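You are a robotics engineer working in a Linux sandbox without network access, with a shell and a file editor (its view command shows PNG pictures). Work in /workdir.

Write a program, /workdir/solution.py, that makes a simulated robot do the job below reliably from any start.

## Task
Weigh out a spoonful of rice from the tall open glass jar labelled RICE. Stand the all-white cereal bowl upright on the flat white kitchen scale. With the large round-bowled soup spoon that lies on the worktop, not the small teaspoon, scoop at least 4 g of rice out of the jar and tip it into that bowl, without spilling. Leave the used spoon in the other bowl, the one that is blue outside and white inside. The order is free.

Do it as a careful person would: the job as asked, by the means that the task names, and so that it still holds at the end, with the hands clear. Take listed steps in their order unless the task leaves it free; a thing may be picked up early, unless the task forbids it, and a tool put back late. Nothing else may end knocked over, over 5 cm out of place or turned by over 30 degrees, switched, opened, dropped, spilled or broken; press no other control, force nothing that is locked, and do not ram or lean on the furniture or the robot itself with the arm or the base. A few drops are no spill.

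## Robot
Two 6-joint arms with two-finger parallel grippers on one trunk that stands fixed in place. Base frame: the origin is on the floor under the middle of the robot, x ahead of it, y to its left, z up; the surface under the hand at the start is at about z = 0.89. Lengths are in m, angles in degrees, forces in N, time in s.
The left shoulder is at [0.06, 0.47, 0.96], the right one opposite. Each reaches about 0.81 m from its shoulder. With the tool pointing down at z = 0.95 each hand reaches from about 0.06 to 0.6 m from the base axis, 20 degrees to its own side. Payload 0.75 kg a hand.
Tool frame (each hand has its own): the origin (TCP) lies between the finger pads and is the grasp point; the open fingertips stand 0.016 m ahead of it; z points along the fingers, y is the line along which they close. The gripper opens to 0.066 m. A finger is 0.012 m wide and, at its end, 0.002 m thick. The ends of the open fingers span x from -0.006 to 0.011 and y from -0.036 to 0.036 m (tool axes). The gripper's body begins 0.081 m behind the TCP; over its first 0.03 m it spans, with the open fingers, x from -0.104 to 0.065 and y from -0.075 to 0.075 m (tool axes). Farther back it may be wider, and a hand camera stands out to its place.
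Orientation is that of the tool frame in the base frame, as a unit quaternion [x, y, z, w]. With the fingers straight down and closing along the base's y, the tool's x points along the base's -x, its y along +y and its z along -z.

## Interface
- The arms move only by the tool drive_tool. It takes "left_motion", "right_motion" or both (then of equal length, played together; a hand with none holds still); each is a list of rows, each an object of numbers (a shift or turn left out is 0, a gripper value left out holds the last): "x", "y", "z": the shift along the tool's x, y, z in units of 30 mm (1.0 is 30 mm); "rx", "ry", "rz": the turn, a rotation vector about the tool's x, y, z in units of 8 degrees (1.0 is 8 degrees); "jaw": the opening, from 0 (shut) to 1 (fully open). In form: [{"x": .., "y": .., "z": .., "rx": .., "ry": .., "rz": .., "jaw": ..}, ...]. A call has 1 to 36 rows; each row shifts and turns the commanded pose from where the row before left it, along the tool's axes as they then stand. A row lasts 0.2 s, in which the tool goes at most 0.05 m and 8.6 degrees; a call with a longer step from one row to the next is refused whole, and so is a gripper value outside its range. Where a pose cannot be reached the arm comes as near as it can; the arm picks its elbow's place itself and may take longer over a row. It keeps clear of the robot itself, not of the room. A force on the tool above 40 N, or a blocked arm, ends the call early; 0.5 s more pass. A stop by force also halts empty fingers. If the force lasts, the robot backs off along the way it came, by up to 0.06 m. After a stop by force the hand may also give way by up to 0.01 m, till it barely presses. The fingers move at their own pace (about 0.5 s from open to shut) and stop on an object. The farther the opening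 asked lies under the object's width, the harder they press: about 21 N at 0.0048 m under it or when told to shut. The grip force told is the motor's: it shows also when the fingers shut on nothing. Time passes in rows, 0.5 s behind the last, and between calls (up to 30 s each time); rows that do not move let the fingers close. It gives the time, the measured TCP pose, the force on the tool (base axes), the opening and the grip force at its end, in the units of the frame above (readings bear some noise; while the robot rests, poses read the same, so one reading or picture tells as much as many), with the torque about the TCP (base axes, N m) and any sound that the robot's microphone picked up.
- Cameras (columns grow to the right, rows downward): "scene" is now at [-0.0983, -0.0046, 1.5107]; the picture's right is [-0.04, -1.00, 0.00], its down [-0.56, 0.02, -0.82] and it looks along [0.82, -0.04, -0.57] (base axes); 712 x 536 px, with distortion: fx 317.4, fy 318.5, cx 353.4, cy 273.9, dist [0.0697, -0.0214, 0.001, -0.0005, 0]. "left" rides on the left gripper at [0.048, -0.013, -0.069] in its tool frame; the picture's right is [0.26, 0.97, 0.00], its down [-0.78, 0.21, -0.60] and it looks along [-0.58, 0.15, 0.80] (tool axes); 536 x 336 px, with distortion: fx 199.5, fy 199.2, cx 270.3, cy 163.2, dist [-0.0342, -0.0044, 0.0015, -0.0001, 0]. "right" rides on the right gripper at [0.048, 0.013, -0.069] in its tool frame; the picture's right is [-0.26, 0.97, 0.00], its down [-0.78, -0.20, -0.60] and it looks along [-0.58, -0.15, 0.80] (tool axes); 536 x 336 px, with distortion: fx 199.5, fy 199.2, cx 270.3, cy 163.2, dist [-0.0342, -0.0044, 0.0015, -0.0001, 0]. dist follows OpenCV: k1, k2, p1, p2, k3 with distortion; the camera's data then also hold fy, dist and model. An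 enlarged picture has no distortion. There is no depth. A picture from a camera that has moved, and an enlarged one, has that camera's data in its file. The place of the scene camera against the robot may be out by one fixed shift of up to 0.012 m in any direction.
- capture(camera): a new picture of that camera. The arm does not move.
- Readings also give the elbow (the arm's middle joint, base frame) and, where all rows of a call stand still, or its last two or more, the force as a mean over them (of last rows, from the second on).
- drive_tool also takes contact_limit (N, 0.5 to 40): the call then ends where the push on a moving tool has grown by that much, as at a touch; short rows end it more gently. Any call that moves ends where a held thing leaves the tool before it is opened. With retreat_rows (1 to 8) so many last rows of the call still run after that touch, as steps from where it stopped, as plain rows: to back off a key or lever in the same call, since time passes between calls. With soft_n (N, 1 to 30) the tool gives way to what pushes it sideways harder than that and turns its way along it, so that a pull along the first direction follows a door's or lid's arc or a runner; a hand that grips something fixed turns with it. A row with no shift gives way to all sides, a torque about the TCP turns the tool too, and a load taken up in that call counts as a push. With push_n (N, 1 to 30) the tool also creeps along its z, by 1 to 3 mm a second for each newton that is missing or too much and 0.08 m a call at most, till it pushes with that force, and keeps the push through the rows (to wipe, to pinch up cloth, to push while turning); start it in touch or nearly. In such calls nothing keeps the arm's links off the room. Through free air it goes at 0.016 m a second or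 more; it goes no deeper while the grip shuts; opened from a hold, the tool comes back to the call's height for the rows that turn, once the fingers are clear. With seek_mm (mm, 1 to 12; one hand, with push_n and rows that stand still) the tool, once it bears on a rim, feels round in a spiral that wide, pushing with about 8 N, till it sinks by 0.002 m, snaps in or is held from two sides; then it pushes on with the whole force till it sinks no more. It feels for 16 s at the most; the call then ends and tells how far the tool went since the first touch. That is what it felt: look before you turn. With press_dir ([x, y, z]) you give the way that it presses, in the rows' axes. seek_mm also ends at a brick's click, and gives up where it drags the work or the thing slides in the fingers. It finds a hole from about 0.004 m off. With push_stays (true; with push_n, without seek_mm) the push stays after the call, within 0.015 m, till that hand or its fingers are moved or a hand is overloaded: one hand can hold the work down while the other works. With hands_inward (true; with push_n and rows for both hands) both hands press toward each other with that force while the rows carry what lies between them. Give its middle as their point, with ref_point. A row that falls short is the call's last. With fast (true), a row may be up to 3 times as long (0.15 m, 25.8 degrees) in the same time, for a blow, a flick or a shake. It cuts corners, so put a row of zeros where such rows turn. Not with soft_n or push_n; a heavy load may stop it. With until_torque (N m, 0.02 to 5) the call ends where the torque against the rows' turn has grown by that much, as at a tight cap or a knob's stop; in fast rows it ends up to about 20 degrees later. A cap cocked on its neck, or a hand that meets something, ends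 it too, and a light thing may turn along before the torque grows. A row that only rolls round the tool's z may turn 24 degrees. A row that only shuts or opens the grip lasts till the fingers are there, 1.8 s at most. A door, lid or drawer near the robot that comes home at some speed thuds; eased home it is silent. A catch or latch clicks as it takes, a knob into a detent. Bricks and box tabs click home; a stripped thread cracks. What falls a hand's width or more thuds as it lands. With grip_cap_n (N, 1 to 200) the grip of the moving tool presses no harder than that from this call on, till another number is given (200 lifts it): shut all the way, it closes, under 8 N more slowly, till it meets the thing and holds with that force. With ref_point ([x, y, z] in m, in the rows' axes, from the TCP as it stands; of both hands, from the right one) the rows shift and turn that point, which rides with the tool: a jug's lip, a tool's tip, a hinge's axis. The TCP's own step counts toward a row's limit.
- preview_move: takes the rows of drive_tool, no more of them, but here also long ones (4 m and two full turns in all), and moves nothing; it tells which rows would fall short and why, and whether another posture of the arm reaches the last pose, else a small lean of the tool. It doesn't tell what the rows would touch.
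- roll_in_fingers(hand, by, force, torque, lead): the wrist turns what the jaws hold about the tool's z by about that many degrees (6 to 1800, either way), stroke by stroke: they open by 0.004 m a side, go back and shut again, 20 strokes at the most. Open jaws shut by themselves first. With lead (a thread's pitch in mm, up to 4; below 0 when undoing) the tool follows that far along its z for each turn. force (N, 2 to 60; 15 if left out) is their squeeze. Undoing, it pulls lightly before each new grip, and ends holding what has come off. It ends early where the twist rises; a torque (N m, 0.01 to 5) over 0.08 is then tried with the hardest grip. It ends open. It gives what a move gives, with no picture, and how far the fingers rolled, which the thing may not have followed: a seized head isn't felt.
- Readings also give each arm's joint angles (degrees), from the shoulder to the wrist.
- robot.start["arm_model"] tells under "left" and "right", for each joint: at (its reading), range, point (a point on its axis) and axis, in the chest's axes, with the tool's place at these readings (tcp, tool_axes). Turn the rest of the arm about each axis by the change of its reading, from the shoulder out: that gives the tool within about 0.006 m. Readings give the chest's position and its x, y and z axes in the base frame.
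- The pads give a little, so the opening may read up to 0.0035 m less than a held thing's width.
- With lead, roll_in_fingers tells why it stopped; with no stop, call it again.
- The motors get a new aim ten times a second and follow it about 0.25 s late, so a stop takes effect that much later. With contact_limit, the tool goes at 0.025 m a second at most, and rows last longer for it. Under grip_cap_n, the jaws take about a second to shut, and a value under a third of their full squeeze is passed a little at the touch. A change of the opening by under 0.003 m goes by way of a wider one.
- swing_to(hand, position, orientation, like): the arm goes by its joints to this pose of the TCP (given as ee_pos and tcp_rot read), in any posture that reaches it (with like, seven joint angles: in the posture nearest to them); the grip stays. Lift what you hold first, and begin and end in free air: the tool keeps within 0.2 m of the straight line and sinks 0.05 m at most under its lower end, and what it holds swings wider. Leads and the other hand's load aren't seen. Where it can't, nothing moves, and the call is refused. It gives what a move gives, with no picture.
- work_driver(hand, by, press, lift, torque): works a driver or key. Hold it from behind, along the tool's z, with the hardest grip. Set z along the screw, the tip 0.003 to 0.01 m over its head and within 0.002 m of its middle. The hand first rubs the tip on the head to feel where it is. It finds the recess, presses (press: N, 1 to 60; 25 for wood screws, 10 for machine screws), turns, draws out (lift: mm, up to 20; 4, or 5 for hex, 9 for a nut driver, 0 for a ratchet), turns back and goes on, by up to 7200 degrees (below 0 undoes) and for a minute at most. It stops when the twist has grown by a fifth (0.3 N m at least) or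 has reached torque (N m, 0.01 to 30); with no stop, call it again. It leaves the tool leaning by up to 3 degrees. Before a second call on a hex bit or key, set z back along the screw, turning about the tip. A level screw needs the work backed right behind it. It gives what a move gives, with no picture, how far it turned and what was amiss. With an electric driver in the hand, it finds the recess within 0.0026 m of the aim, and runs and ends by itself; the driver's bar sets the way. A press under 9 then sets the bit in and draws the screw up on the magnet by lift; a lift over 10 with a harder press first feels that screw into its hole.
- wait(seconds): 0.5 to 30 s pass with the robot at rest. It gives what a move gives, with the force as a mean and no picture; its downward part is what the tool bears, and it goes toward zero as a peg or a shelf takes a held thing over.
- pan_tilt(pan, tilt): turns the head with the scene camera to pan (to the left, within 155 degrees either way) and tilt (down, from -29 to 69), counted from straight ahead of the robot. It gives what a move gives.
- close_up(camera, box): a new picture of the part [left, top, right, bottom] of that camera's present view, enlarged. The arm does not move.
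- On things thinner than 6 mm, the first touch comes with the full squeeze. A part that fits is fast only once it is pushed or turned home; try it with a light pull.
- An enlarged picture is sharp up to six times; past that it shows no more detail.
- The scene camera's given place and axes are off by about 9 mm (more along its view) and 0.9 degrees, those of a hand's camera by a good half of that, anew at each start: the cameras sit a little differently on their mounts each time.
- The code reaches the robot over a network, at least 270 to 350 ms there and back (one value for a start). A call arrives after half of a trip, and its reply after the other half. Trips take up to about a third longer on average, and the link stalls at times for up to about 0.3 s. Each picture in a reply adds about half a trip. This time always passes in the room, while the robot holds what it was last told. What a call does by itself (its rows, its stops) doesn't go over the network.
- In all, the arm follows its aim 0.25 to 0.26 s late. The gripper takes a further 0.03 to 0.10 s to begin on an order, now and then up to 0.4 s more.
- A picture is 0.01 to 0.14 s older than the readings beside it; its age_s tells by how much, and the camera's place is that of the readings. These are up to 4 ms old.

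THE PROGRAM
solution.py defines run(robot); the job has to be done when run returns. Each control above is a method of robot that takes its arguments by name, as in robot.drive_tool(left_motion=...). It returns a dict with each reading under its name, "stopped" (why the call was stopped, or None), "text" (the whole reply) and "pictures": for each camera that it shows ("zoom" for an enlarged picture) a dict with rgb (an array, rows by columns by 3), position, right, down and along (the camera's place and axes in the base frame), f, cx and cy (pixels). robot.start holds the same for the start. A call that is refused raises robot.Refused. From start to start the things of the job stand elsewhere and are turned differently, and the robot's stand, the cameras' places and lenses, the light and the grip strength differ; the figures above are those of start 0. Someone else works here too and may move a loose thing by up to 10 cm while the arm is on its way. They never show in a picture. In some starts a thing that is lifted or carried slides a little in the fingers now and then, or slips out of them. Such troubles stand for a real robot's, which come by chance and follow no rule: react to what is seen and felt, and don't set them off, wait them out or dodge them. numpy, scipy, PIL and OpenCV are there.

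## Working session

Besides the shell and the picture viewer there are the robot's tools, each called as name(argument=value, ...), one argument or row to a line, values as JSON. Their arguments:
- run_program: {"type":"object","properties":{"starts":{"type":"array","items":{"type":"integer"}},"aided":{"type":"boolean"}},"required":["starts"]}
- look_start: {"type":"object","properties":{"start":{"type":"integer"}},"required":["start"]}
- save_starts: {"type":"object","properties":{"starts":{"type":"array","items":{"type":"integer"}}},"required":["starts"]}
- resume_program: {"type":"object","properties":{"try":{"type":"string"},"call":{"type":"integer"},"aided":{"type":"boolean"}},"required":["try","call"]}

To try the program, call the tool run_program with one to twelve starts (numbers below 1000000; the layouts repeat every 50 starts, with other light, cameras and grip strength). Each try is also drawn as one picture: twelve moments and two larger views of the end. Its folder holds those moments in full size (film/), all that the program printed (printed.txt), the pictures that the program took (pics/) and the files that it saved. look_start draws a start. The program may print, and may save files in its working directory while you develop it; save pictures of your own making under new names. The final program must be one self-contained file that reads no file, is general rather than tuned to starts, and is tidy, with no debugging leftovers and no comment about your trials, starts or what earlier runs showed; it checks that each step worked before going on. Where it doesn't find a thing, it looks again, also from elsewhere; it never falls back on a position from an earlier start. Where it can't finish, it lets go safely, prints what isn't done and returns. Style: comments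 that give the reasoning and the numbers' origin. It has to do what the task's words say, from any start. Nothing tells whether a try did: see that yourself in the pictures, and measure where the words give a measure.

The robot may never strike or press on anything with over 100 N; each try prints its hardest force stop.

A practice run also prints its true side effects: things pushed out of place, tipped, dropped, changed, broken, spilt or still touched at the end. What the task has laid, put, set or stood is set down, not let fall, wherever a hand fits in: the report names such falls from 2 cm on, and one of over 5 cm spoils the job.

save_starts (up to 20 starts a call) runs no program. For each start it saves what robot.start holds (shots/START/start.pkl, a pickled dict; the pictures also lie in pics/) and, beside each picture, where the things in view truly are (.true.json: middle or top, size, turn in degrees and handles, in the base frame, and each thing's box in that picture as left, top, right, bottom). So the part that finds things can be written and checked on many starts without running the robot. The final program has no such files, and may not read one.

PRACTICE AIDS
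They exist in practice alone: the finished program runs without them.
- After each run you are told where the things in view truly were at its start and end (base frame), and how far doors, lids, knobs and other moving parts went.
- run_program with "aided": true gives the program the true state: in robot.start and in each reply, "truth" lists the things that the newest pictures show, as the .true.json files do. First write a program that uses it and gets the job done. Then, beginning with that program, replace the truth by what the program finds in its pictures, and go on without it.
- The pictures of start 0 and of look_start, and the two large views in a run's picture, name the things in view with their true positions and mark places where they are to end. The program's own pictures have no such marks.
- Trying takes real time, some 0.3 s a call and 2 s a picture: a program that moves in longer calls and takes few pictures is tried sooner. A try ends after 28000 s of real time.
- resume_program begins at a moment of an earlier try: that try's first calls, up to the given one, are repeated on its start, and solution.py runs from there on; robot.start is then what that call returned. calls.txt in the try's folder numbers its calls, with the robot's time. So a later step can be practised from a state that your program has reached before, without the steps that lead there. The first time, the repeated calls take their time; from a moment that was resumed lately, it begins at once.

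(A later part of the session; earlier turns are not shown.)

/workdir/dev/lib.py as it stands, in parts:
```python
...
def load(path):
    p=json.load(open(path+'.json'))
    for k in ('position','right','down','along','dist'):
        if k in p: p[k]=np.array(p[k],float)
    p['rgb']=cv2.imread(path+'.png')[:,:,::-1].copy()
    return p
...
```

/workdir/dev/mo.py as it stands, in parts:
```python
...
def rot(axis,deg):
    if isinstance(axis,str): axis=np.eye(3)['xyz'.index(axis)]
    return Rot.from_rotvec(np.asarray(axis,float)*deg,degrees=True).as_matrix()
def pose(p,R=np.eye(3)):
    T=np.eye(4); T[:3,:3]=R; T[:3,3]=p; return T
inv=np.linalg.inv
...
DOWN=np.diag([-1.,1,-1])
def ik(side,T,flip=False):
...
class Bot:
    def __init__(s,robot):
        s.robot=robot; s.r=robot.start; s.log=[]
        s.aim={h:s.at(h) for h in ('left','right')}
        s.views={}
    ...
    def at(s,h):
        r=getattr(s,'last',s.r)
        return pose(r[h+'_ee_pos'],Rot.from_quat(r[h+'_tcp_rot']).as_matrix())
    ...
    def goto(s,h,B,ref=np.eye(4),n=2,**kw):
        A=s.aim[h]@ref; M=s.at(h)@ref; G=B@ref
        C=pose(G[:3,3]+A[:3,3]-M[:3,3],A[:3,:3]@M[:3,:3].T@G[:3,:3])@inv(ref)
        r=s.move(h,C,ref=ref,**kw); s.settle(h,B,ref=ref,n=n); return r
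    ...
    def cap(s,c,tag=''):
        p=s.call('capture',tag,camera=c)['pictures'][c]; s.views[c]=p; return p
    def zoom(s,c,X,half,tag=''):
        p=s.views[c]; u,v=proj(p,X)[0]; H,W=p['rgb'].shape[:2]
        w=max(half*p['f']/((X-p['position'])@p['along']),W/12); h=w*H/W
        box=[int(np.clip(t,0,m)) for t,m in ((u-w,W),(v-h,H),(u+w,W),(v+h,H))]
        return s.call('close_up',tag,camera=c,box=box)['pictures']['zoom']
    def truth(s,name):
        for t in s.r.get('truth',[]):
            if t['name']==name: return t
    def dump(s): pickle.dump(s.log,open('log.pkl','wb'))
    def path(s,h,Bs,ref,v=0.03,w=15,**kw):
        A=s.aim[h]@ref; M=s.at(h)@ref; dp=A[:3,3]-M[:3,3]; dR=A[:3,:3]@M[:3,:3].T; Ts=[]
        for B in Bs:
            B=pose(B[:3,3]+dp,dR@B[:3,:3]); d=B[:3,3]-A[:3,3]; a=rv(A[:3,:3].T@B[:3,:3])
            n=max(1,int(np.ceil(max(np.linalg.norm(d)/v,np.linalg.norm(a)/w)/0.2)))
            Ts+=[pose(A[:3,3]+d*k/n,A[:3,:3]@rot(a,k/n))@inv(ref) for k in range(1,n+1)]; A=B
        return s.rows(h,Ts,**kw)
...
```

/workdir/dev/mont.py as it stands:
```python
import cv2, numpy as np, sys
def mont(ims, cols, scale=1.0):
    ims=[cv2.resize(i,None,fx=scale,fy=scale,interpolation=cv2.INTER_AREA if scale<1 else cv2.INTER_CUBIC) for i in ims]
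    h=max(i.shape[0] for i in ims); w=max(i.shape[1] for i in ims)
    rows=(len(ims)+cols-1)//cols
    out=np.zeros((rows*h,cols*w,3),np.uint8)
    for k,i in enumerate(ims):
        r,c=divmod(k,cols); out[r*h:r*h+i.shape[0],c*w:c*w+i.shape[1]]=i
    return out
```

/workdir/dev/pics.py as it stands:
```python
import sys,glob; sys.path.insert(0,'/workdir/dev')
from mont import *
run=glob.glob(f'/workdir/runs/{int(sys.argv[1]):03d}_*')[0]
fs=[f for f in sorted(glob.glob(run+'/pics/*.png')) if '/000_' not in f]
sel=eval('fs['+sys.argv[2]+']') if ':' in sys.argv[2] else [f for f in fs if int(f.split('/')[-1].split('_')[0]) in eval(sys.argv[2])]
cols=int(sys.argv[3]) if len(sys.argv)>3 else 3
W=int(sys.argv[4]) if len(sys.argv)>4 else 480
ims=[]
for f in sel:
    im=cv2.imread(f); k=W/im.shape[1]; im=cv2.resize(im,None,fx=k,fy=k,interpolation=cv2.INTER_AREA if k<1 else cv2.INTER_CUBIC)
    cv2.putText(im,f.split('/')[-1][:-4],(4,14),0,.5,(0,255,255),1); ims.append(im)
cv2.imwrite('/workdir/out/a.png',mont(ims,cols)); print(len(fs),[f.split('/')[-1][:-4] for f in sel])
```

```bash
cd /workdir; python3 - <<'EOF'
import pickle,numpy as np
np.set_printoptions(precision=4,suppress=True,linewidth=200)
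for run in ('008','011'):
  L=pickle.load(open(f'runs/{run}_start4/log.pkl','rb'))
  for i,l in enumerate(L[:22 if run=='008' else 16]):
    r=l['r']
    if l['name'] not in ('drive_tool','swing_to') or i<3: continue
    t=[t for t in r['truth'] if t['name']=='cereal bowl' and t['centre'][1]<0.1]
    print(i+1,l['name'],l['aim']['right'][:3,3],r['right_ee_pos'],r['right_ft_force'],r['right_finger_gap'],[(x['centre'],x['tilt']) for x in t])
EOF
```

```text
4 swing_to [ 0.4443 -0.32    1.0391] [0.4459, -0.3177, 1.0262] [14.8, 7.2, 4.9] 0.0662 [([0.529, -0.287, 0.921], 0)]
6 drive_tool [ 0.46   -0.3156  0.9949] [0.4606, -0.3136, 0.9936] [1.3, 3.4, 7.0] 0.0461 [([0.529, -0.287, 0.921], 0)]
7 drive_tool [ 0.461  -0.3153  0.9834] [0.4618, -0.3139, 0.9819] [-0.7, 0.8, 4.4] 0.0461 [([0.529, -0.287, 0.921], 0)]
9 drive_tool [ 0.4723 -0.3103  0.9455] [0.4727, -0.3105, 0.945] [1.9, 1.8, 6.9] 0.0461 [([0.529, -0.287, 0.921], 0)]
10 drive_tool [ 0.4727 -0.3086  0.9445] [0.4725, -0.3101, 0.9416] [-3.5, -1.8, 3.0] 0.0461 [([0.529, -0.287, 0.921], 0)]
12 drive_tool [ 0.4727 -0.3086  0.9445] [0.4725, -0.3096, 0.94] [-5.1, -2.8, 1.3] 0.0096 [([0.532, -0.289, 0.921], 1)]
15 drive_tool [ 0.4727 -0.3086  1.0145] [0.4695, -0.3103, 0.9889] [-0.4, 0.5, -12.1] 0.0095 [([0.529, -0.291, 0.968], 2)]
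17 drive_tool [ 0.3932 -0.0647  1.0176] [0.3896, -0.0683, 1.0052] [-12.8, -15.8, -8.7] 0.0095 [([0.433, -0.02, 0.991], 3)]
18 drive_tool [ 0.3936 -0.0629  1.0044] [0.3906, -0.0658, 0.9925] [-10.8, -12.8, -5.3] 0.0095 [([0.433, -0.017, 0.976], 2)]
20 drive_tool [ 0.3936 -0.0629  0.9594] [0.3907, -0.0657, 0.9902] [-12.2, -12.9, -8.5] 0.0095 [([0.433, -0.017, 0.974], 2)]
21 drive_tool [ 0.3907 -0.0657  0.9902] [0.391, -0.0642, 0.9924] [-11.6, -11.6, -6.3] 0.0333 [([0.436, -0.014, 0.939], 0)]
22 drive_tool [ 0.3753 -0.0846  1.0664] [0.3763, -0.0818, 1.0541] [-1.2, -0.5, -9.2] 0.0333 [([0.436, -0.014, 0.939], 0)]
4 swing_to [ 0.4443 -0.32    1.0391] [0.4456, -0.3185, 1.0261] [14.8, 7.3, 4.9] 0.0662 [([0.529, -0.287, 0.921], 0)]
5 drive_tool [ 0.4603 -0.3148  0.995 ] [0.4609, -0.3138, 0.9944] [2.0, 2.0, 6.6] 0.0457 [([0.529, -0.287, 0.921], 0)]
6 drive_tool [ 0.461  -0.3143  0.9827] [0.4615, -0.3142, 0.981] [3.8, 1.1, 7.5] 0.0457 [([0.529, -0.287, 0.921], 0)]
7 drive_tool [ 0.4726 -0.309   0.9457] [0.4722, -0.3094, 0.9442] [1.2, -0.8, 4.8] 0.0457 [([0.529, -0.287, 0.921], 0)]
8 drive_tool [ 0.4726 -0.309   0.9457] [0.4717, -0.3091, 0.9416] [1.6, 1.5, 6.7] 0.0092 [([0.533, -0.29, 0.921], 0)]
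9 drive_tool [ 0.4726 -0.309   1.0157] [0.4699, -0.3097, 0.9894] [-0.9, -0.4, -11.9] 0.0032 [([0.529, -0.291, 0.957], 2)]
10 drive_tool [ 0.3927 -0.0657  1.0033] [0.3917, -0.0706, 0.9914] [-12.8, -16.5, -9.2] 0.0032 [([0.437, -0.023, 0.965], 3)]
11 drive_tool [ 0.391  -0.0616  0.9889] [0.3886, -0.0636, 0.9797] [-3.2, -4.0, 0.0] 0.0032 [([0.433, -0.015, 0.953], 2)]
12 drive_tool [ 0.391  -0.0616  0.9889] [0.3901, -0.0611, 0.9661] [5.0, 7.4, 10.0] 0.0032 [([0.434, -0.012, 0.94], 3)]
14 drive_tool [ 0.3925 -0.0591  0.9753] [0.39, -0.0612, 0.9656] [-0.8, -2.4, 2.1] 0.0329 [([0.435, -0.011, 0.939], 0)]
15 drive_tool [ 0.3755 -0.0802  1.0506] [0.3734, -0.0822, 1.0194] [-1.3, -1.2, -9.7] 0.0329 [([0.435, -0.011, 0.939], 0)]
16 swing_to [ 0.3464 -0.063   1.1778] [0.3464, -0.0621, 1.1707] [-16.9, -17.5, -18.6] 0.0329 [([0.435, -0.011, 0.939], 0)]
```

resume_program(
  try="011_start4",
  call=18,
  aided=true,
)

```text
start 4: the program ran to its end; ended at 75 s after 32 calls; force stops 0; side effects: cutlery tray soup spoon8 is still touched; picture: runs/012_start4/film.png
truly, at the start (base frame, m): cereal bowl middle [0.529, -0.287, 0.921], turned 93.0 degrees; kitchen scale pan top [0.428, -0.02, 0.908], turned -90.0 degrees; soup spoon middle [0.48, 0.35, 0.899], turned -90.0 degrees; rice jar middle [0.346, 0.192, 0.969], turned 175.0 degrees; cereal bowl middle [0.603, 0.221, 0.921], turned 86.0 degrees; kitchen scale tare button middle [0.324, -0.075, 0.909], slid to -0.0 (shut 0.0, open 0.002); kitchen scale middle [0.41, -0.02, 0.899], turned -90.0 degrees
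truly, at the end (base frame, m): cereal bowl middle [0.437, -0.01, 0.939], turned 118.0 degrees; kitchen scale pan top [0.428, -0.02, 0.908], turned -90.0 degrees; soup spoon middle [0.298, 0.223, 1.117], turned -56.0 degrees; rice jar middle [0.346, 0.192, 0.969], turned 175.0 degrees; cereal bowl middle [0.603, 0.221, 0.921], turned 86.0 degrees; kitchen scale tare button middle [0.324, -0.075, 0.909], slid to -0.0 (shut 0.0, open 0.002); kitchen scale middle [0.41, -0.02, 0.899], turned -90.0 degrees
truly, parts that move: kitchen scale tare button slides from 0 (shut) to 2 (open) mm: -0 at the start, -0 to -0 on the way, -0 at the end; cutlery drawer slides from 0 (shut) to 420 (open) mm: 0 at the start, 0 to 0 on the way, 0 at the end; cloth drawer slides from 0 (shut) to 420 (open) mm: 0 at the start, 0 to 0 on the way, 0 at the end
press [-0.0001  0.0003 -0.0208] [0.4, 3.0, 14.1]
press [-0.0001  0.0001 -0.0002] [3.0, 3.7, 10.2]
rel [ 0.0007 -0.001  -0.006 ]
0.0088 27.2 [0.4805, 0.3888, 0.9015] [0.8, 1.8, 8.6]
{'name': 'soup spoon', 'centre': [0.49, 0.349, 0.9], 'size': [0.177, 0.045, 0.018], 'yaw': -89.0, 'tilt': 8, 'foot_top_z': [0.886, 0.913], 'handles': [[0.489, 0.374, 0.9]]}
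{'name': 'soup spoon', 'centre': [0.484, 0.349, 0.909], 'size': [0.177, 0.045, 0.018], 'yaw': -90.0, 'tilt': 11, 'foot_top_z': [0.895, 0.923], 'handles': [[0.484, 0.373, 0.909]]}
0 0 [0.277, 0.191, 1.06] [[0.253, 0.193, 1.064]] -4.0 15 [1.033, 1.088] pred [0.2805 0.191  1.0797]
0 40 [0.283, 0.184, 1.115] [[0.266, 0.187, 1.133]] -12.0 54 [1.037, 1.193] pred [0.2928 0.1923 1.1258]
-44 0 [0.298, 0.23, 1.076] [[0.282, 0.249, 1.078]] -49.0 21 [1.052, 1.099] pred [0.3    0.2376 1.081 ]
-44 20 [0.293, 0.227, 1.097] [[0.279, 0.244, 1.107]] -52.0 33 [1.044, 1.15] pred [0.2996 0.235  1.1043]
-44 40 [0.298, 0.223, 1.117] [[0.288, 0.237, 1.134]] -56.0 51 [1.042, 1.192] pred [0.3079 0.2287 1.1257]
```

```bash
cd /workdir; python3 dev/pics.py 12=0 2>/dev/null; python3 dev/pics.py 12 -10: 4 360
```

```text
14 ['042_zoom', '043_zoom', '046_zoom', '047_zoom', '051_zoom', '052_zoom', '056_zoom', '057_zoom', '061_zoom', '062_zoom']
```

View /workdir/out/a.png

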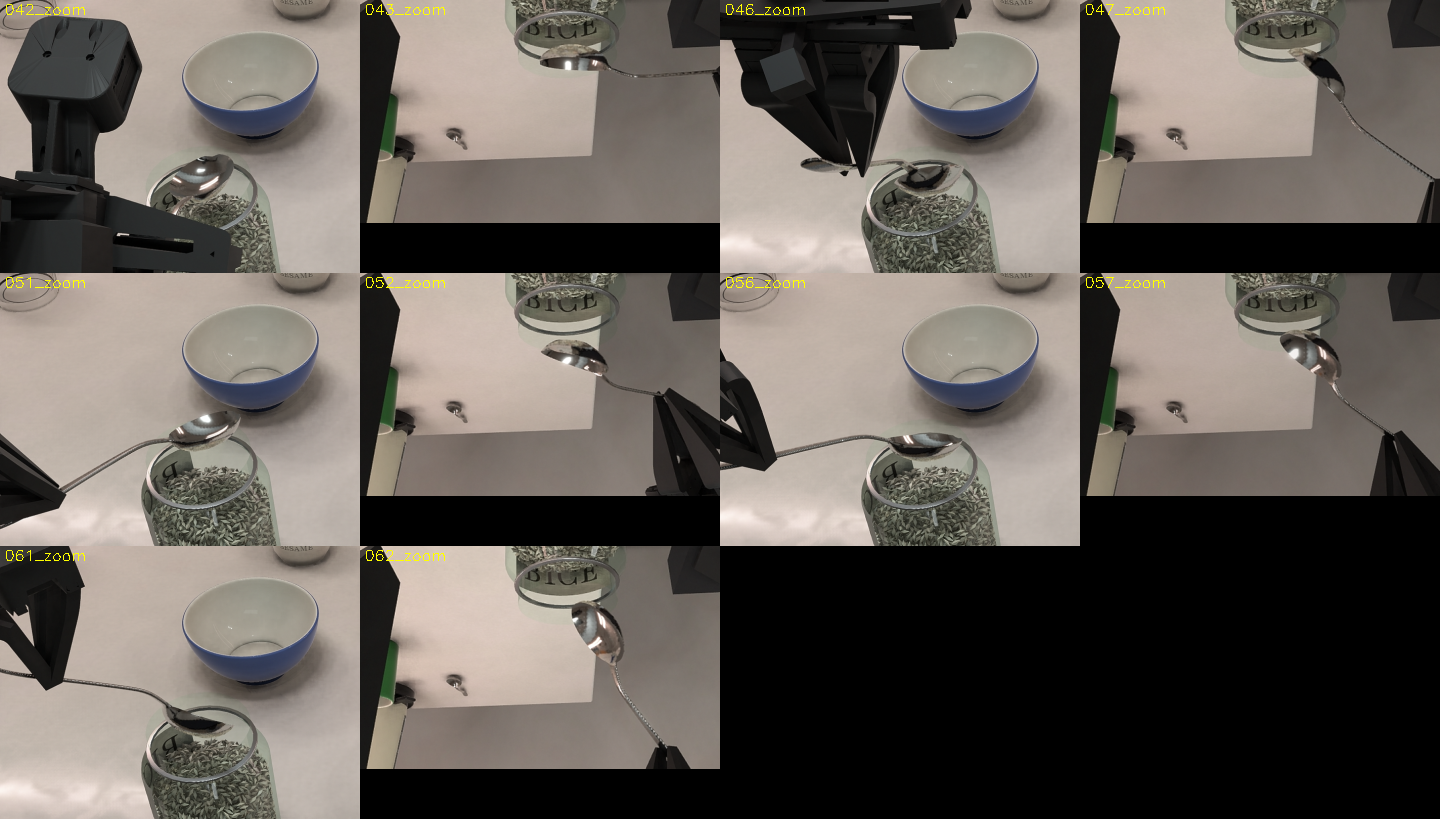

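```bash
cd /workdir; cat > dev/tp.py <<'EOF'
import numpy as np
def spoon_angles(t):
    c=np.array(t['centre']); h=np.array(t['handles'][0]); d=c-h
    ph=np.degrees(np.arctan2(-d[2],np.hypot(d[0],d[1])))
    ext=t['foot_top_z'][1]-t['foot_top_z'][0]
    P,R=np.meshgrid(np.radians(np.arange(-40,90,.25)),np.radians(np.arange(0,90,.25)))
    ct=np.cos(P)*np.cos(R)
    e=((.177*abs(np.sin(P))+.045*np.sin(R)*np.cos(P)+.018*ct-ext)/.0005)**2+((np.degrees(np.arccos(ct))-t['tilt'])/.3)**2+((np.degrees(P)-ph)/1.0)**2
    i=np.unravel_index(e.argmin(),e.shape); return round(np.degrees(P[i]),1),round(np.degrees(R[i]),1)
EOF
cd dev; python3 - <<'EOF'
import pickle,numpy as np
from tp import *; from mo import *
for run in ('007_start1','012_start4'):
  L=pickle.load(open(f'../runs/{run}/log.pkl','rb'))
  for i,l in enumerate(L[:32]):
    r=l['r']
    if l['name'] not in ('drive_tool','swing_to') or r['left_finger_gap']>0.02: continue
    t=[t for t in r['truth'] if t['name']=='soup spoon']
    R=Rot.from_quat(r['left_tcp_rot']).as_matrix()
    print(i+1,l['name'][:5],r['t'],r['left_finger_gap'],r['left_finger_force'],[(x['yaw'],spoon_angles(x),R.T@(np.array(x['centre'])-r['left_ee_pos'])) for x in t],round(np.degrees(np.arcsin(R[2,1])),1),r['left_joint angles'])
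EOF
```

```text
12 drive 16.9 0.0081 32.9 [(-100.0, (np.float64(-0.5), np.float64(7.0)), array([-0.0218, -0.0036,  0.0317]))] -0.4 [-4.6, 26.0, 0.0, 86.7, 30.0, 77.6, -113.2]
14 drive 19.1 0.0081 32.8 [(-100.0, (np.float64(0.0), np.float64(6.0)), array([-0.022 , -0.0037,  0.0316]))] -2.2 [-4.5, 25.5, 0.0, 84.3, 29.4, 81.7, -110.9]
16 drive 22.2 0.0081 33.3 [(-98.0, (np.float64(-0.2), np.float64(7.0)), array([-0.0244,  0.001 ,  0.032 ]))] -0.7 [-4.5, 25.8, 0.0, 41.6, 33.0, 116.9, -89.5]
17 swing 24.6 0.0081 33.2 [(-44.0, (np.float64(-2.5), np.float64(10.8)), array([-0.0305, -0.0019,  0.0244]))] -0.8 [37.8, -8.4, 0.0, 93.3, 4.3, 67.0, -7.3]
18 swing 26.9 0.0081 33.1 [(-44.0, (np.float64(-2.8), np.float64(10.5)), array([-0.031 , -0.0017,  0.0244]))] -0.7 [37.9, -8.5, 0.0, 93.4, 4.1, 66.9, -7.1]
20 drive 28.4 0.0081 33.2 [(-45.0, (np.float64(-4.0), np.float64(11.5)), array([-0.0301, -0.0018,  0.0242]))] -0.4 [38.1, -10.3, 0.0, 97.1, 4.0, 63.5, -7.2]
24 drive 31.4 0.0081 32.9 [(-43.0, (np.float64(13.8), np.float64(11.8)), array([-0.0301,  0.0002,  0.0243]))] -0.3 [39.2, 3.8, 0.0, 69.3, 1.4, 94.8, -5.1]
25 drive 32.7 0.0081 32.9 [(-43.0, (np.float64(16.0), np.float64(10.5)), array([-0.0304,  0.0001,  0.024 ]))] -0.2 [39.4, 5.9, 0.0, 67.2, 1.1, 96.6, -4.7]
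27 drive 34.5 0.0081 33.0 [(-41.0, (np.float64(29.8), np.float64(9.8)), array([-0.0302, -0.0017,  0.0248]))] 0.2 [40.4, 25.9, 0.0, 32.1, -0.6, 125.4, -4.3]
28 drive 35.6 0.0081 33.1 [(-41.0, (np.float64(29.0), np.float64(14.5)), array([-0.0309, -0.0016,  0.025 ]))] 0.2 [40.4, 26.0, 0.0, 31.9, -0.6, 125.6, -4.3]
30 drive 37.1 0.0081 32.6 [(-41.0, (np.float64(29.0), np.float64(14.5)), array([-0.0308, -0.0015,  0.025 ]))] 0.2 [40.4, 26.0, 0.0, 31.8, -0.6, 125.7, -4.3]
31 drive 38.2 0.0081 32.8 [(-41.0, (np.float64(30.0), np.float64(12.0)), array([-0.0305, -0.0014,  0.025 ]))] 0.2 [40.4, 26.0, 0.0, 32.3, -0.6, 125.4, -4.3]
9 drive 45.3 0.0088 27.2 [(-89.0, (np.float64(-1.0), np.float64(8.0)), array([-0.0284,  0.0094,  0.028 ]))] 0.2 [-7.2, 22.9, 0.0, 100.2, 45.2, 70.3, -118.3]
10 drive 47.0 0.0087 26.7 [(-90.0, (np.float64(-0.5), np.float64(11.0)), array([-0.0288,  0.0089,  0.0275]))] -2.4 [-7.2, 22.3, 0.0, 99.4, 44.0, 73.1, -115.2]
11 drive 49.7 0.0087 26.8 [(-92.0, (np.float64(-0.5), np.float64(10.0)), array([-0.0321,  0.0014,  0.026 ]))] -2.1 [-7.1, 14.8, 0.0, 70.4, 42.2, 99.7, -90.3]
12 swing 53.6 0.0086 26.8 [(-4.0, (np.float64(8.8), np.float64(12.2)), array([-0.0122, -0.0022,  0.0393]))] 0.8 [80.2, -14.6, 0.0, 102.4, -41.5, 85.8, 80.8]
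13 drive 54.9 0.0086 27.2 [(-4.0, (np.float64(8.5), np.float64(13.5)), array([-0.0122, -0.0005,  0.0401]))] -0.1 [80.3, -14.0, 0.0, 109.3, -42.2, 79.4, 86.6]
14 drive 56.0 0.0086 27.2 [(-4.0, (np.float64(9.0), np.float64(12.0)), array([-0.0119, -0.0007,  0.0395]))] 0.4 [80.3, -14.0, 0.0, 110.6, -42.3, 78.8, 87.0]
17 drive 59.1 0.0086 26.8 [(-12.0, (np.float64(47.0), np.float64(25.8)), array([-0.0163, -0.0086,  0.038 ]))] 0.5 [55.3, -1.7, 0.0, 74.2, -3.1, 105.9, 54.4]
18 drive 60.2 0.0086 26.7 [(-12.0, (np.float64(48.2), np.float64(26.3)), array([-0.0169, -0.009 ,  0.0384]))] 0.3 [54.5, -0.5, 0.0, 72.7, -1.7, 107.1, 54.0]
21 drive 64.2 0.0086 26.9 [(-49.0, (np.float64(5.8), np.float64(20.2)), array([-0.0269, -0.0066,  0.0342]))] -0.1 [43.8, -37.5, 0.0, 128.3, 0.1, 47.8, 0.0]
22 drive 65.5 0.0086 26.9 [(-49.0, (np.float64(4.2), np.float64(20.8)), array([-0.027 , -0.0067,  0.0347]))] 0.1 [44.1, -38.4, 0.0, 128.6, -0.1, 47.4, 0.0]
25 drive 68.4 0.0086 27.2 [(-52.0, (np.float64(23.0), np.float64(23.0)), array([-0.0257, -0.0111,  0.0351]))] 0.5 [44.5, -26.4, 0.0, 106.6, -0.7, 76.4, 0.4]
26 drive 69.7 0.0085 27.2 [(-52.0, (np.float64(25.2), np.float64(22.0)), array([-0.0251, -0.0111,  0.0351]))] 0.3 [44.5, -24.6, 0.0, 105.4, -0.3, 77.3, -0.1]
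29 drive 72.5 0.0085 27.7 [(-56.0, (np.float64(44.5), np.float64(26.0)), array([-0.0236, -0.012 ,  0.037 ]))] -0.0 [44.5, -7.5, 0.0, 80.8, 0.0, 104.0, 0.2]
30 drive 73.6 0.0085 27.2 [(-56.0, (np.float64(45.0), np.float64(27.2)), array([-0.0235, -0.0117,  0.0365]))] 0.3 [44.4, -6.8, 0.0, 79.8, -0.4, 104.9, 0.1]
```

```bash
cd /workdir; cat > solution.py <<'EOF'
import sys; sys.path.insert(0,'/workdir/dev')
from mo import *
from tp import *
def run(robot):
    b=Bot(robot)
    try: go(b)
    finally: b.dump()
def azi(v): return np.degrees(np.arctan2(v[1],v[0]))
def true_pose(b,roll=None):
    t=b.truth('soup spoon'); p,r=spoon_angles(t)
    R=rot('z',t['yaw'])@rot('y',p)@rot('x',-r if roll is None else roll)
    return pose(t['centre'],R)@pose([0.065,0,0.007])
def go(b):
    st=pickle.load(open('/workdir/runs/012_start4/state.pkl','rb')); b.aim=st['aim']; jar=st['jar']; pan=st['pan']
    b.cap('scene'); b.cap('right')
    az=azi(jar-[.06,.47,0]); J=pose(jar,rot('z',az))
    P=lambda s,z,p: J@pose([s,0,z],rot('y',p))
    H=inv(b.at('left'))@true_pose(b)
    def rep(tag,roll=0,pic=True):
        if pic: b.zoom('scene',jar,0.09); b.zoom('right',jar,0.1)
        t=b.truth('soup spoon'); T=inv(J)@true_pose(b,roll); M=inv(J)@b.at('left')@H
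        print(tag,T[:3,3],t['yaw']-az,spoon_angles(t),'model',M[:3,3],b.truth('rice jar')['centre'],b.truth('rice jar')['tilt'],b.last['left_joint angles'])
    for i in range(2):
        b.goto('left',P(-0.005,0.04,35)@inv(H),ref=H,n=1); rep('hover',pic=i==1)
        H=inv(b.at('left'))@true_pose(b,0)
    b.goto('left',P(-0.005,0.03,35)@inv(H),ref=H,n=1)
    b.path('left',[P(0,-0.005,45),P(0.004,-0.02,50)],H); rep('in')
    b.path('left',[P(0.006,-0.035,52),P(0.016,-0.05,53)],H); rep('deep')
    b.path('left',[P(0.017,-0.035,42)],H); rep('lever')
    b.path('left',[P(0.012,-0.018,30)],H); rep('surface')
    b.path('left',[P(0.004,0,20),P(0,0.025,10)],H); rep('out')
    b.path('left',[P(0,0.025,0)],H); rep('level')
    pickle.dump(dict(aim=b.aim,H=H,jar=jar,pan=pan,views=b.views),open('state.pkl','wb'))
EOF
tail -2 runs/012_start4/calls.txt
```

```text
49 73.9 s close_up
50 74.5 s close_up
```

resume_program(
  try="012_start4",
  call=50,
  aided=true,
)

```text
start 4: the program crashed; ended at 74 s after 2 calls; force stops 0; side effects: cutlery tray soup spoon8 is still touched; picture: runs/013_start4/film.png
truly, at the start (base frame, m): cereal bowl middle [0.529, -0.287, 0.921], turned 93.0 degrees; kitchen scale pan top [0.428, -0.02, 0.908], turned -90.0 degrees; soup spoon middle [0.48, 0.35, 0.899], turned -90.0 degrees; rice jar middle [0.346, 0.192, 0.969], turned 175.0 degrees; cereal bowl middle [0.603, 0.221, 0.921], turned 86.0 degrees; kitchen scale tare button middle [0.324, -0.075, 0.909], slid to -0.0 (shut 0.0, open 0.002); kitchen scale middle [0.41, -0.02, 0.899], turned -90.0 degrees
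truly, at the end (base frame, m): cereal bowl middle [0.437, -0.01, 0.939], turned 118.0 degrees; kitchen scale pan top [0.428, -0.02, 0.908], turned -90.0 degrees; soup spoon middle [0.298, 0.225, 1.116], turned -51.0 degrees; rice jar middle [0.346, 0.192, 0.969], turned 175.0 degrees; cereal bowl middle [0.603, 0.221, 0.921], turned 86.0 degrees; kitchen scale tare button middle [0.324, -0.075, 0.909], slid to -0.0 (shut 0.0, open 0.002); kitchen scale middle [0.41, -0.02, 0.899], turned -90.0 degrees
truly, parts that move: kitchen scale tare button slides from 0 (shut) to 2 (open) mm: -0 at the start, -0 to -0 on the way, -0 at the end; cutlery drawer slides from 0 (shut) to 420 (open) mm: 0 at the start, 0 to 0 on the way, 0 at the end; cloth drawer slides from 0 (shut) to 420 (open) mm: 0 at the start, 0 to 0 on the way, 0 at the end
Traceback (most recent call last):
  File "solution.py", line 6, in run
    try: go(b)
         ~~^^^
  File "solution.py", line 18, in go
    H=inv(b.at('left'))@true_pose(b)
          ~~~~^^^^^^^^
  File "/workdir/dev/mo.py", line 45, in at
    return pose(r[h+'_ee_pos'],Rot.from_quat(r[h+'_tcp_rot']).as_matrix())
                ~^^^^^^^^^^^^^
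KeyError: 'left_ee_pos'
```

```bash
cd /workdir; python3 dev/pics.py 13 -12: 4 360
```

```text
3 ['064_zoom', '065_scene', '066_right']
```

View /workdir/out/a.png

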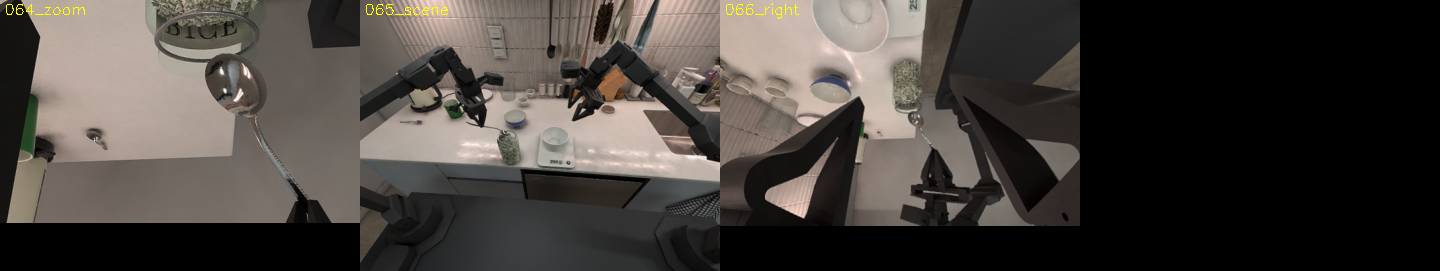

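```bash
cd /workdir; sed -i 's/s.robot=robot; s.r=robot.start; s.log=\[\]/s.robot=robot; s.r=s.last=robot.start; s.log=[]/' dev/mo.py; sed -i "s/    H=inv(b.at('left'))@true_pose(b)$/    H=inv(b.at('left'))@true_pose(b); print(spoon_angles(b.truth('soup spoon')))/" solution.py
```

```text
(no output)
```

resume_program(
  try="012_start4",
  call=50,
  aided=true,
)

```text
start 4: the program ran to its end; ended at 101 s after 26 calls; force stops 0; side effects: spilled 7 ml or g; cutlery tray soup spoon8 is still touched; something was spilt; picture: runs/014_start4/film.png
truly, at the start (base frame, m): cereal bowl middle [0.529, -0.287, 0.921], turned 93.0 degrees; kitchen scale pan top [0.428, -0.02, 0.908], turned -90.0 degrees; soup spoon middle [0.48, 0.35, 0.899], turned -90.0 degrees; rice jar middle [0.346, 0.192, 0.969], turned 175.0 degrees; cereal bowl middle [0.603, 0.221, 0.921], turned 86.0 degrees; kitchen scale tare button middle [0.324, -0.075, 0.909], slid to -0.0 (shut 0.0, open 0.002); kitchen scale middle [0.41, -0.02, 0.899], turned -90.0 degrees
truly, at the end (base frame, m): cereal bowl middle [0.437, -0.01, 0.939], turned 118.0 degrees; kitchen scale pan top [0.428, -0.02, 0.908], turned -90.0 degrees; soup spoon middle [0.3, 0.246, 1.068], turned -41.0 degrees; rice jar middle [0.346, 0.192, 0.969], turned 175.0 degrees; cereal bowl middle [0.603, 0.221, 0.921], turned 86.0 degrees; kitchen scale tare button middle [0.324, -0.075, 0.909], slid to -0.0 (shut 0.0, open 0.002); kitchen scale middle [0.41, -0.02, 0.899], turned -90.0 degrees; cutlery drawer middle [0.551, 0.378, 0.75], slid to 0.0 (shut 0.0, open 0.42)
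truly, parts that move: kitchen scale tare button slides from 0 (shut) to 2 (open) mm: -0 at the start, -0 to -0 on the way, -0 at the end; cutlery drawer slides from 0 (shut) to 420 (open) mm: 0 at the start, 0 to 0 on the way, 0 at the end
(np.float64(47.0), np.float64(2.5))
hover [-0.0049  0.0021  0.0407] 1.1873484057462633 (np.float64(34.8), np.float64(3.7)) model [-0.0046  0.0025  0.0406] [0.346, 0.192, 0.969] 0 [44.2, -17.6, 0.0, 92.1, -2.4, 91.1, 5.2]
hover [-0.0049  0.0021  0.0407] 1.1873484057462633 (np.float64(34.8), np.float64(3.7)) model [-0.0053  0.0005  0.0404] [0.346, 0.192, 0.969] 0 [44.2, -17.6, 0.0, 92.1, -2.3, 91.1, 4.4]
in [-0.0062 -0.0021 -0.0217] -1.8126515942537367 (np.float64(53.0), np.float64(1.8)) model [-0.0003 -0.0014 -0.0159] [0.346, 0.192, 0.969] 0 [43.9, -5.6, 0.0, 86.0, -1.7, 99.2, 2.5]
deep [ 0.0124 -0.0002 -0.0461] -0.8126515942537367 (np.float64(51.0), np.float64(2.2)) model [ 0.0134  0.0001 -0.0503] [0.346, 0.192, 0.969] 0 [44.0, 0.3, 0.0, 85.1, -1.9, 98.4, 2.9]
lever [ 0.0192  0.0007 -0.0401] 0.18734840574626332 (np.float64(41.8), np.float64(4.8)) model [ 0.022   0.0002 -0.044 ] [0.346, 0.192, 0.969] 0 [44.0, -7.0, 0.0, 94.6, -2.0, 86.7, 3.0]
surface [ 0.0087  0.0027 -0.0122] 1.1873484057462633 (np.float64(28.8), np.float64(3.0)) model [ 0.013   0.0008 -0.0151] [0.346, 0.192, 0.969] 0 [44.0, -20.5, 0.0, 108.0, -2.1, 72.9, 3.9]
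out [-0.0054  0.0063  0.0287] 2.1873484057462633 (np.float64(9.0), np.float64(1.8)) model [-0.0007 -0.0008  0.0264] [0.346, 0.192, 0.969] 0 [43.8, -37.7, 0.0, 125.3, -1.9, 52.8, 4.1]
level [-0.0059  0.0103  0.0284] 3.1873484057462633 (np.float64(-1.2), np.float64(1.5)) model [ 0.0001 -0.0001  0.0263] [0.346, 0.192, 0.969] 0 [44.5, -43.1, 0.0, 136.2, -4.2, 37.4, 6.8]
```

```bash
cd /workdir; python3 dev/pics.py 14 -12: 4 360
```

```text
17 ['076_zoom', '077_zoom', '080_zoom', '081_zoom', '084_zoom', '085_zoom', '087_zoom', '088_zoom', '091_zoom', '092_zoom', '094_zoom', '095_zoom']
```

View /workdir/out/a.png

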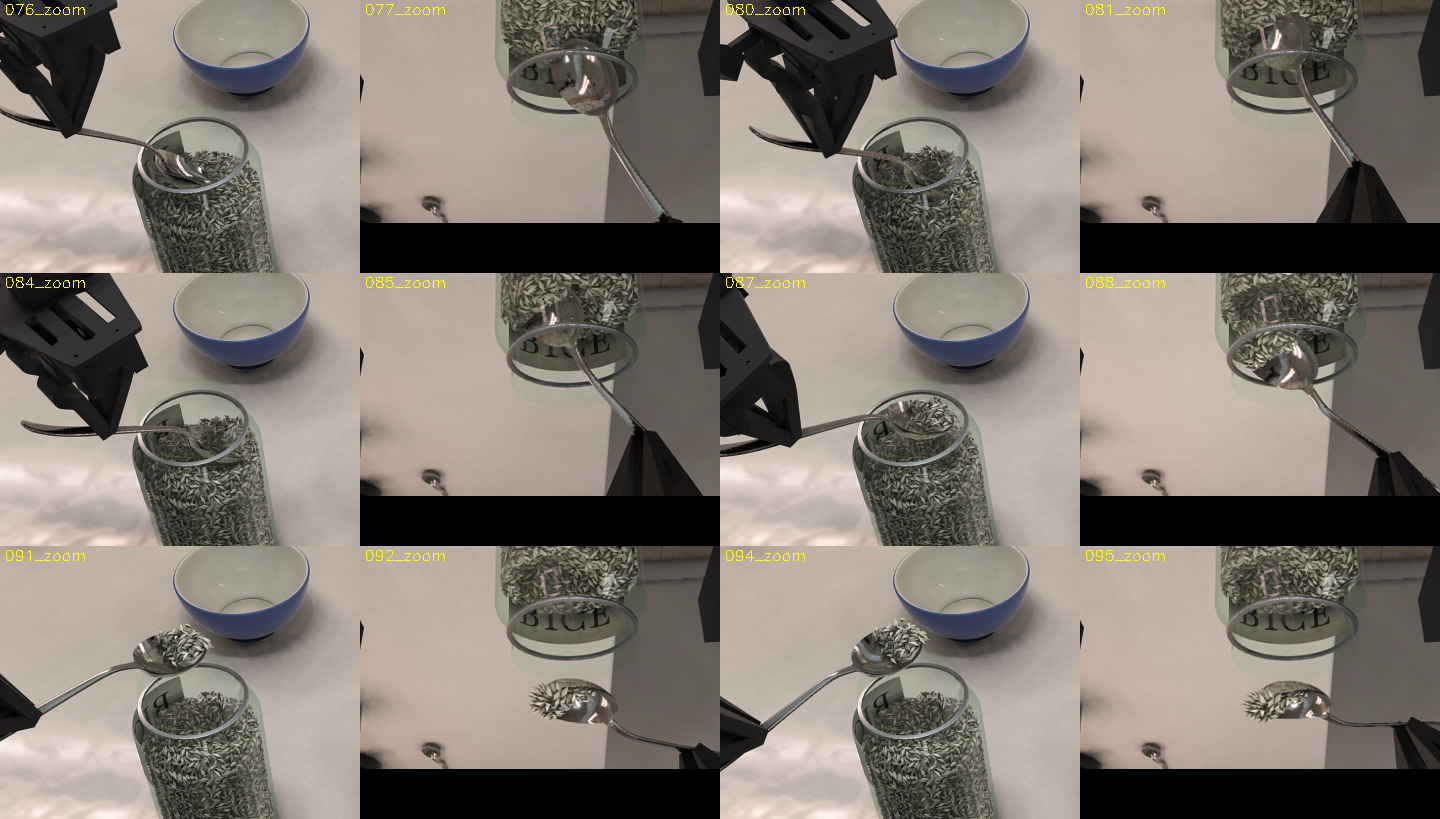

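```bash
cd /workdir/dev; cat > feas.py <<'EOF'
from mo import *
import json
def azi(v): return np.degrees(np.arctan2(v[1],v[0]))
def layout(s):
    th={}
    for c in ('scene','left','right'):
        for x in json.load(open(f'/workdir/shots/{s}/pics/000_{c}.true.json'))['things']:
            n=x['name']
            if n=='cereal bowl': n='W' if x['centre'][1]<-0.1 else 'B'
            th[n]=x
    f=lambda n: np.array(th[n].get('centre',th[n].get('top')))
    return dict(W=f('W'),B=f('B'),jar=f('rice jar'),pan=f('kitchen scale pan'),sp=f('soup spoon'),yaw=th['soup spoon']['yaw'])
g=np.array(np.meshgrid(np.linspace(-.104,.065,7),np.linspace(-.075,.075,6),[-.081,-.111])).reshape(3,-1).T
g=np.r_[g,np.array(np.meshgrid(np.linspace(-.104,.04,5),[-.04,0,.04],[-.15,-.2])).reshape(3,-1).T,np.array(np.meshgrid([-.025,.025],[-.04,.04],[-.055])).reshape(3,-1).T,[[.06,0,-.06]]]
def clear(T,obs):
    P=g@T[:3,:3].T+T[:3,3]; c=P[:,2].min()-0.89+0.01
    for (x,y,r,top) in obs:
        a=np.hypot(P[:,0]-x,P[:,1]-y)-r; b=P[:,2]-top
        c=min(c,np.where((a>0)&(b>0),np.hypot(a,b),np.maximum(a,b)).min())
    return c
def ok(T):
    q=ik('left',T)
    w=np.linalg.norm(T[:3,3]-0.2*T[:3,2]-[.06,.47,.96])
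    return q is not None and w<0.59 and 12<q[5]<120 and abs(q[6])<165 and abs(q[4])<165 and q[3]<170
if __name__=='__main__':
  tau=50
  Rg=rot('y',-tau)@DOWN
  G=pose(np.array([-0.1,0,-0.015])-Rg@np.array([0.008,0,0.016]),Rg)  # tool in spoon-bowl frame
  for s in range(50):
    L=layout(s); jar=L['jar']; sh=np.array([.06,.47,0])
    obs=[(*jar[:2],.045,1.048),(*L['B'][:2],.065,.952),(*L['pan'][:2],.065,.97),(*L['pan'][:2],.12,.908)]
    S=pose([*L['sp'][:2],0.906],rot('z',L['yaw']))@pose([.065,0,0])
    direct=(ok(S@G),round(clear(S@G,obs),3))
    rad=azi(jar-sh); best=None
    for pm in (55,52,49,46,43,40,37):
        J=pose([*jar[:2],1.048],rot('z',rad))
        zc=0.005-0.05*np.tan(np.radians(pm))+0.007/np.cos(np.radians(pm))
        if all(ok(J@pose([a,0,z],rot('y',p))@G) for a,z,p in ((0,.035,pm-20),(0,-.005,pm-8),(0.006,-.03,pm),(.016,zc,pm),(0,0.04,-12))): best=pm;break
    pours=[]
    for az in range(-120,61,10):
      for sg in (1,-1):
        Ts=[pose([*L['pan'][:2],z],rot('z',az)@rot('y',p)@rot('x',sg*r))@G for z,p,r in ((1.09,-5,0),(1.04,-5,0),(1.0,0,0),(.99,8,25),(.985,16,50),(.98,22,75),(.98,25,105))]
        if all(ok(T) for T in Ts): pours.append((round(min(clear(T,obs) for T in Ts),3),az,sg))
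    pours.sort(reverse=True)
    blues=[]
    for az in range(-120,61,10):
        T=pose([*L['B'][:2],0.922],rot('z',az))@pose([.018,0,0],rot('y',30))@G
        if ok(T) and ok(pose([0,0,.06])@T): blues.append((round(clear(T,obs),3),az))
    blues.sort(reverse=True)
    print(s,'direct',direct,L['yaw'],'pitch',best,'rad',round(rad),'pour',[tuple(map(float,p)) for p in pours[:2]],'blue',[tuple(map(float,p)) for p in blues[:1]])
EOF
python3 feas.py | sed 's/np.True_/T/; s/np.False_/F/; s/np.float64//'
```

```text
0 direct (F, (0.02)) -29.0 pitch None rad -53 pour [(-0.001, -50.0, 1.0), (-0.022, -60.0, 1.0)] blue []
1 direct (T, (0.02)) -100.0 pitch None rad -41 pour [(0.046, -20.0, 1.0), (0.029, -30.0, 1.0)] blue [(0.086, -40.0)]
2 direct (T, (0.02)) -114.0 pitch 55 rad -51 pour [(0.046, -20.0, 1.0), (0.016, -30.0, 1.0)] blue [(0.086, -40.0)]
3 direct (T, (0.02)) -90.0 pitch 55 rad -41 pour [(0.046, -20.0, 1.0), (0.042, -30.0, 1.0)] blue [(0.086, -50.0)]
4 direct (T, (0.02)) -90.0 pitch 55 rad -44 pour [(0.046, -20.0, 1.0), (0.023, -30.0, 1.0)] blue [(0.086, -50.0)]
5 direct (F, (0.02)) -22.0 pitch 55 rad -47 pour [(0.035, -30.0, 1.0), (0.003, -40.0, 1.0)] blue [(0.086, -80.0)]
6 direct (T, (0.02)) -82.0 pitch 55 rad -46 pour [(0.046, -20.0, 1.0), (0.046, -30.0, 1.0)] blue [(0.086, -50.0)]
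7 direct (T, (0.02)) -95.0 pitch 55 rad -36 pour [(0.046, 20.0, -1.0), (0.046, 10.0, -1.0)] blue [(0.086, -50.0)]
8 direct (T, (0.02)) -62.0 pitch 55 rad -51 pour [(0.008, -20.0, 1.0), (-0.001, -30.0, 1.0)] blue [(0.086, -40.0)]
9 direct (T, (0.02)) -37.0 pitch None rad -41 pour [(0.046, -10.0, -1.0), (0.046, -20.0, 1.0)] blue [(0.068, -70.0)]
10 direct (False, (0.014)) 176.0 pitch 55 rad -41 pour [(0.046, -10.0, 1.0), (0.046, -20.0, 1.0)] blue [(0.086, -50.0)]
11 direct (T, (0.02)) -90.0 pitch None rad -55 pour [(0.015, -30.0, 1.0), (-0.001, -40.0, 1.0)] blue [(0.086, -100.0)]
12 direct (False, (-0.021)) 171.0 pitch 55 rad -45 pour [(0.046, -20.0, 1.0), (0.021, -30.0, 1.0)] blue [(0.086, -50.0)]
13 direct (T, (0.02)) 2.0 pitch 55 rad -36 pour [(0.046, 20.0, -1.0), (0.046, 10.0, -1.0)] blue [(0.086, -60.0)]
14 direct (T, (0.02)) -38.0 pitch None rad -52 pour [(0.043, -30.0, 1.0), (0.022, -40.0, 1.0)] blue [(0.086, -40.0)]
15 direct (T, (0.02)) -76.0 pitch None rad -48 pour [(0.046, -30.0, 1.0), (0.028, -40.0, 1.0)] blue [(0.086, -50.0)]
16 direct (F, (0.012)) -174.0 pitch 55 rad -46 pour [(0.046, -20.0, 1.0), (0.044, -30.0, 1.0)] blue [(0.086, -60.0)]
17 direct (F, (0.02)) -19.0 pitch 55 rad -49 pour [(0.046, -20.0, 1.0), (0.023, -30.0, 1.0)] blue [(0.086, -40.0)]
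18 direct (T, (0.02)) -63.0 pitch 55 rad -34 pour [(0.046, -10.0, 1.0), (0.046, -20.0, 1.0)] blue [(0.086, -40.0)]
19 direct (T, (0.02)) -58.0 pitch 55 rad -46 pour [(0.046, -20.0, 1.0), (0.046, -30.0, 1.0)] blue [(0.086, -50.0)]
20 direct (T, (0.02)) 7.0 pitch 55 rad -45 pour [(0.046, -20.0, 1.0), (0.046, -30.0, 1.0)] blue [(0.086, -60.0)]
21 direct (T, (-0.042)) 75.0 pitch 55 rad -48 pour [(0.027, -20.0, 1.0), (-0.001, -30.0, 1.0)] blue [(0.086, -50.0)]
22 direct (T, (0.02)) -76.0 pitch 55 rad -48 pour [(0.046, -20.0, 1.0), (0.032, -30.0, 1.0)] blue [(0.086, -50.0)]
23 direct (T, (0.01)) -5.0 pitch None rad -32 pour [(0.046, -20.0, 1.0), (0.046, -30.0, 1.0)] blue [(0.031, -30.0)]
24 direct (F, (0.02)) -150.0 pitch None rad -47 pour [(0.037, -30.0, 1.0), (0.005, -40.0, 1.0)] blue [(0.065, -80.0)]
25 direct (T, (0.02)) -66.0 pitch 55 rad -48 pour [(0.046, -20.0, 1.0), (0.034, -30.0, 1.0)] blue [(0.086, -30.0)]
26 direct (T, (0.02)) -60.0 pitch 55 rad -42 pour [(0.046, 20.0, -1.0), (0.046, 10.0, -1.0)] blue [(0.086, -60.0)]
27 direct (T, (0.02)) -35.0 pitch 55 rad -47 pour [(0.046, -20.0, 1.0), (0.038, -30.0, 1.0)] blue [(0.086, -40.0)]
28 direct (T, (-0.025)) 39.0 pitch 55 rad -47 pour [(0.046, -20.0, 1.0), (0.043, -30.0, 1.0)] blue [(0.086, -50.0)]
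29 direct (T, (0.02)) -3.0 pitch 55 rad -42 pour [(0.046, -20.0, 1.0), (0.046, -30.0, 1.0)] blue [(0.086, -50.0)]
30 direct (T, (0.02)) -93.0 pitch None rad -46 pour [(0.046, -30.0, 1.0), (0.046, -40.0, 1.0)] blue [(0.062, -80.0)]
31 direct (T, (0.02)) -38.0 pitch 55 rad -45 pour [(0.046, -20.0, 1.0), (0.046, -30.0, 1.0)] blue [(0.086, -60.0)]
32 direct (T, (0.02)) -7.0 pitch None rad -52 pour [(0.039, -30.0, 1.0), (0.018, -40.0, 1.0)] blue [(0.086, -40.0)]
33 direct (T, (0.02)) -9.0 pitch None rad -54 pour [(0.028, -30.0, 1.0), (0.007, -40.0, 1.0)] blue [(0.086, -50.0)]
34 direct (T, (0.02)) -87.0 pitch None rad -50 pour [(0.046, -40.0, 1.0), (0.017, -50.0, 1.0)] blue [(0.086, -80.0)]
35 direct (T, (0.02)) -143.0 pitch None rad -46 pour [(0.041, -30.0, 1.0), (0.01, -40.0, 1.0)] blue [(0.086, -50.0)]
36 direct (T, (0.02)) -76.0 pitch 55 rad -48 pour [(0.046, -20.0, 1.0), (0.036, -30.0, 1.0)] blue [(0.086, -50.0)]
37 direct (False, (0.009)) -173.0 pitch None rad -51 pour [(0.044, -30.0, 1.0), (0.023, -40.0, 1.0)] blue [(0.086, -60.0)]
38 direct (T, (0.02)) -2.0 pitch None rad -47 pour [(0.037, -30.0, 1.0), (0.013, -40.0, 1.0)] blue [(0.069, -60.0)]
39 direct (T, (0.003)) 14.0 pitch 55 rad -34 pour [(0.046, -10.0, 1.0), (0.046, -20.0, 1.0)] blue [(0.086, -50.0)]
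40 direct (T, (0.02)) -124.0 pitch 55 rad -45 pour [(0.046, -30.0, 1.0), (0.017, -40.0, 1.0)] blue [(0.086, -50.0)]
41 direct (False, (-0.023)) 148.0 pitch None rad -40 pour [(0.046, -20.0, 1.0), (0.046, -30.0, 1.0)] blue [(0.086, -40.0)]
42 direct (T, (-0.034)) 94.0 pitch 55 rad -49 pour [(0.046, -20.0, 1.0), (0.027, -30.0, 1.0)] blue [(0.086, -30.0)]
43 direct (T, (0.02)) -112.0 pitch None rad -49 pour [(0.021, -30.0, 1.0), (-0.002, -40.0, 1.0)] blue [(0.086, -50.0)]
44 direct (T, (0.02)) -95.0 pitch 55 rad -40 pour [(0.046, -20.0, 1.0), (0.019, -30.0, 1.0)] blue [(0.086, -60.0)]
45 direct (F, (0.001)) -179.0 pitch 55 rad -60 pour [(-0.008, -90.0, -1.0), (-0.009, -30.0, 1.0)] blue [(0.086, -50.0)]
46 direct (T, (0.02)) 25.0 pitch 55 rad -48 pour [(0.046, -20.0, 1.0), (0.046, -30.0, 1.0)] blue [(0.086, -30.0)]
47 direct (T, (0.02)) -83.0 pitch 55 rad -53 pour [(0.03, -20.0, 1.0), (-0.001, -30.0, 1.0)] blue [(0.086, -60.0)]
48 direct (F, (0.02)) -176.0 pitch 55 rad -50 pour [(0.046, -20.0, 1.0), (0.019, -30.0, 1.0)] blue [(0.079, -120.0)]
49 direct (T, (0.02)) -90.0 pitch 55 rad -50 pour [(0.046, -20.0, 1.0), (0.026, -30.0, 1.0)] blue [(0.086, -40.0)]
```

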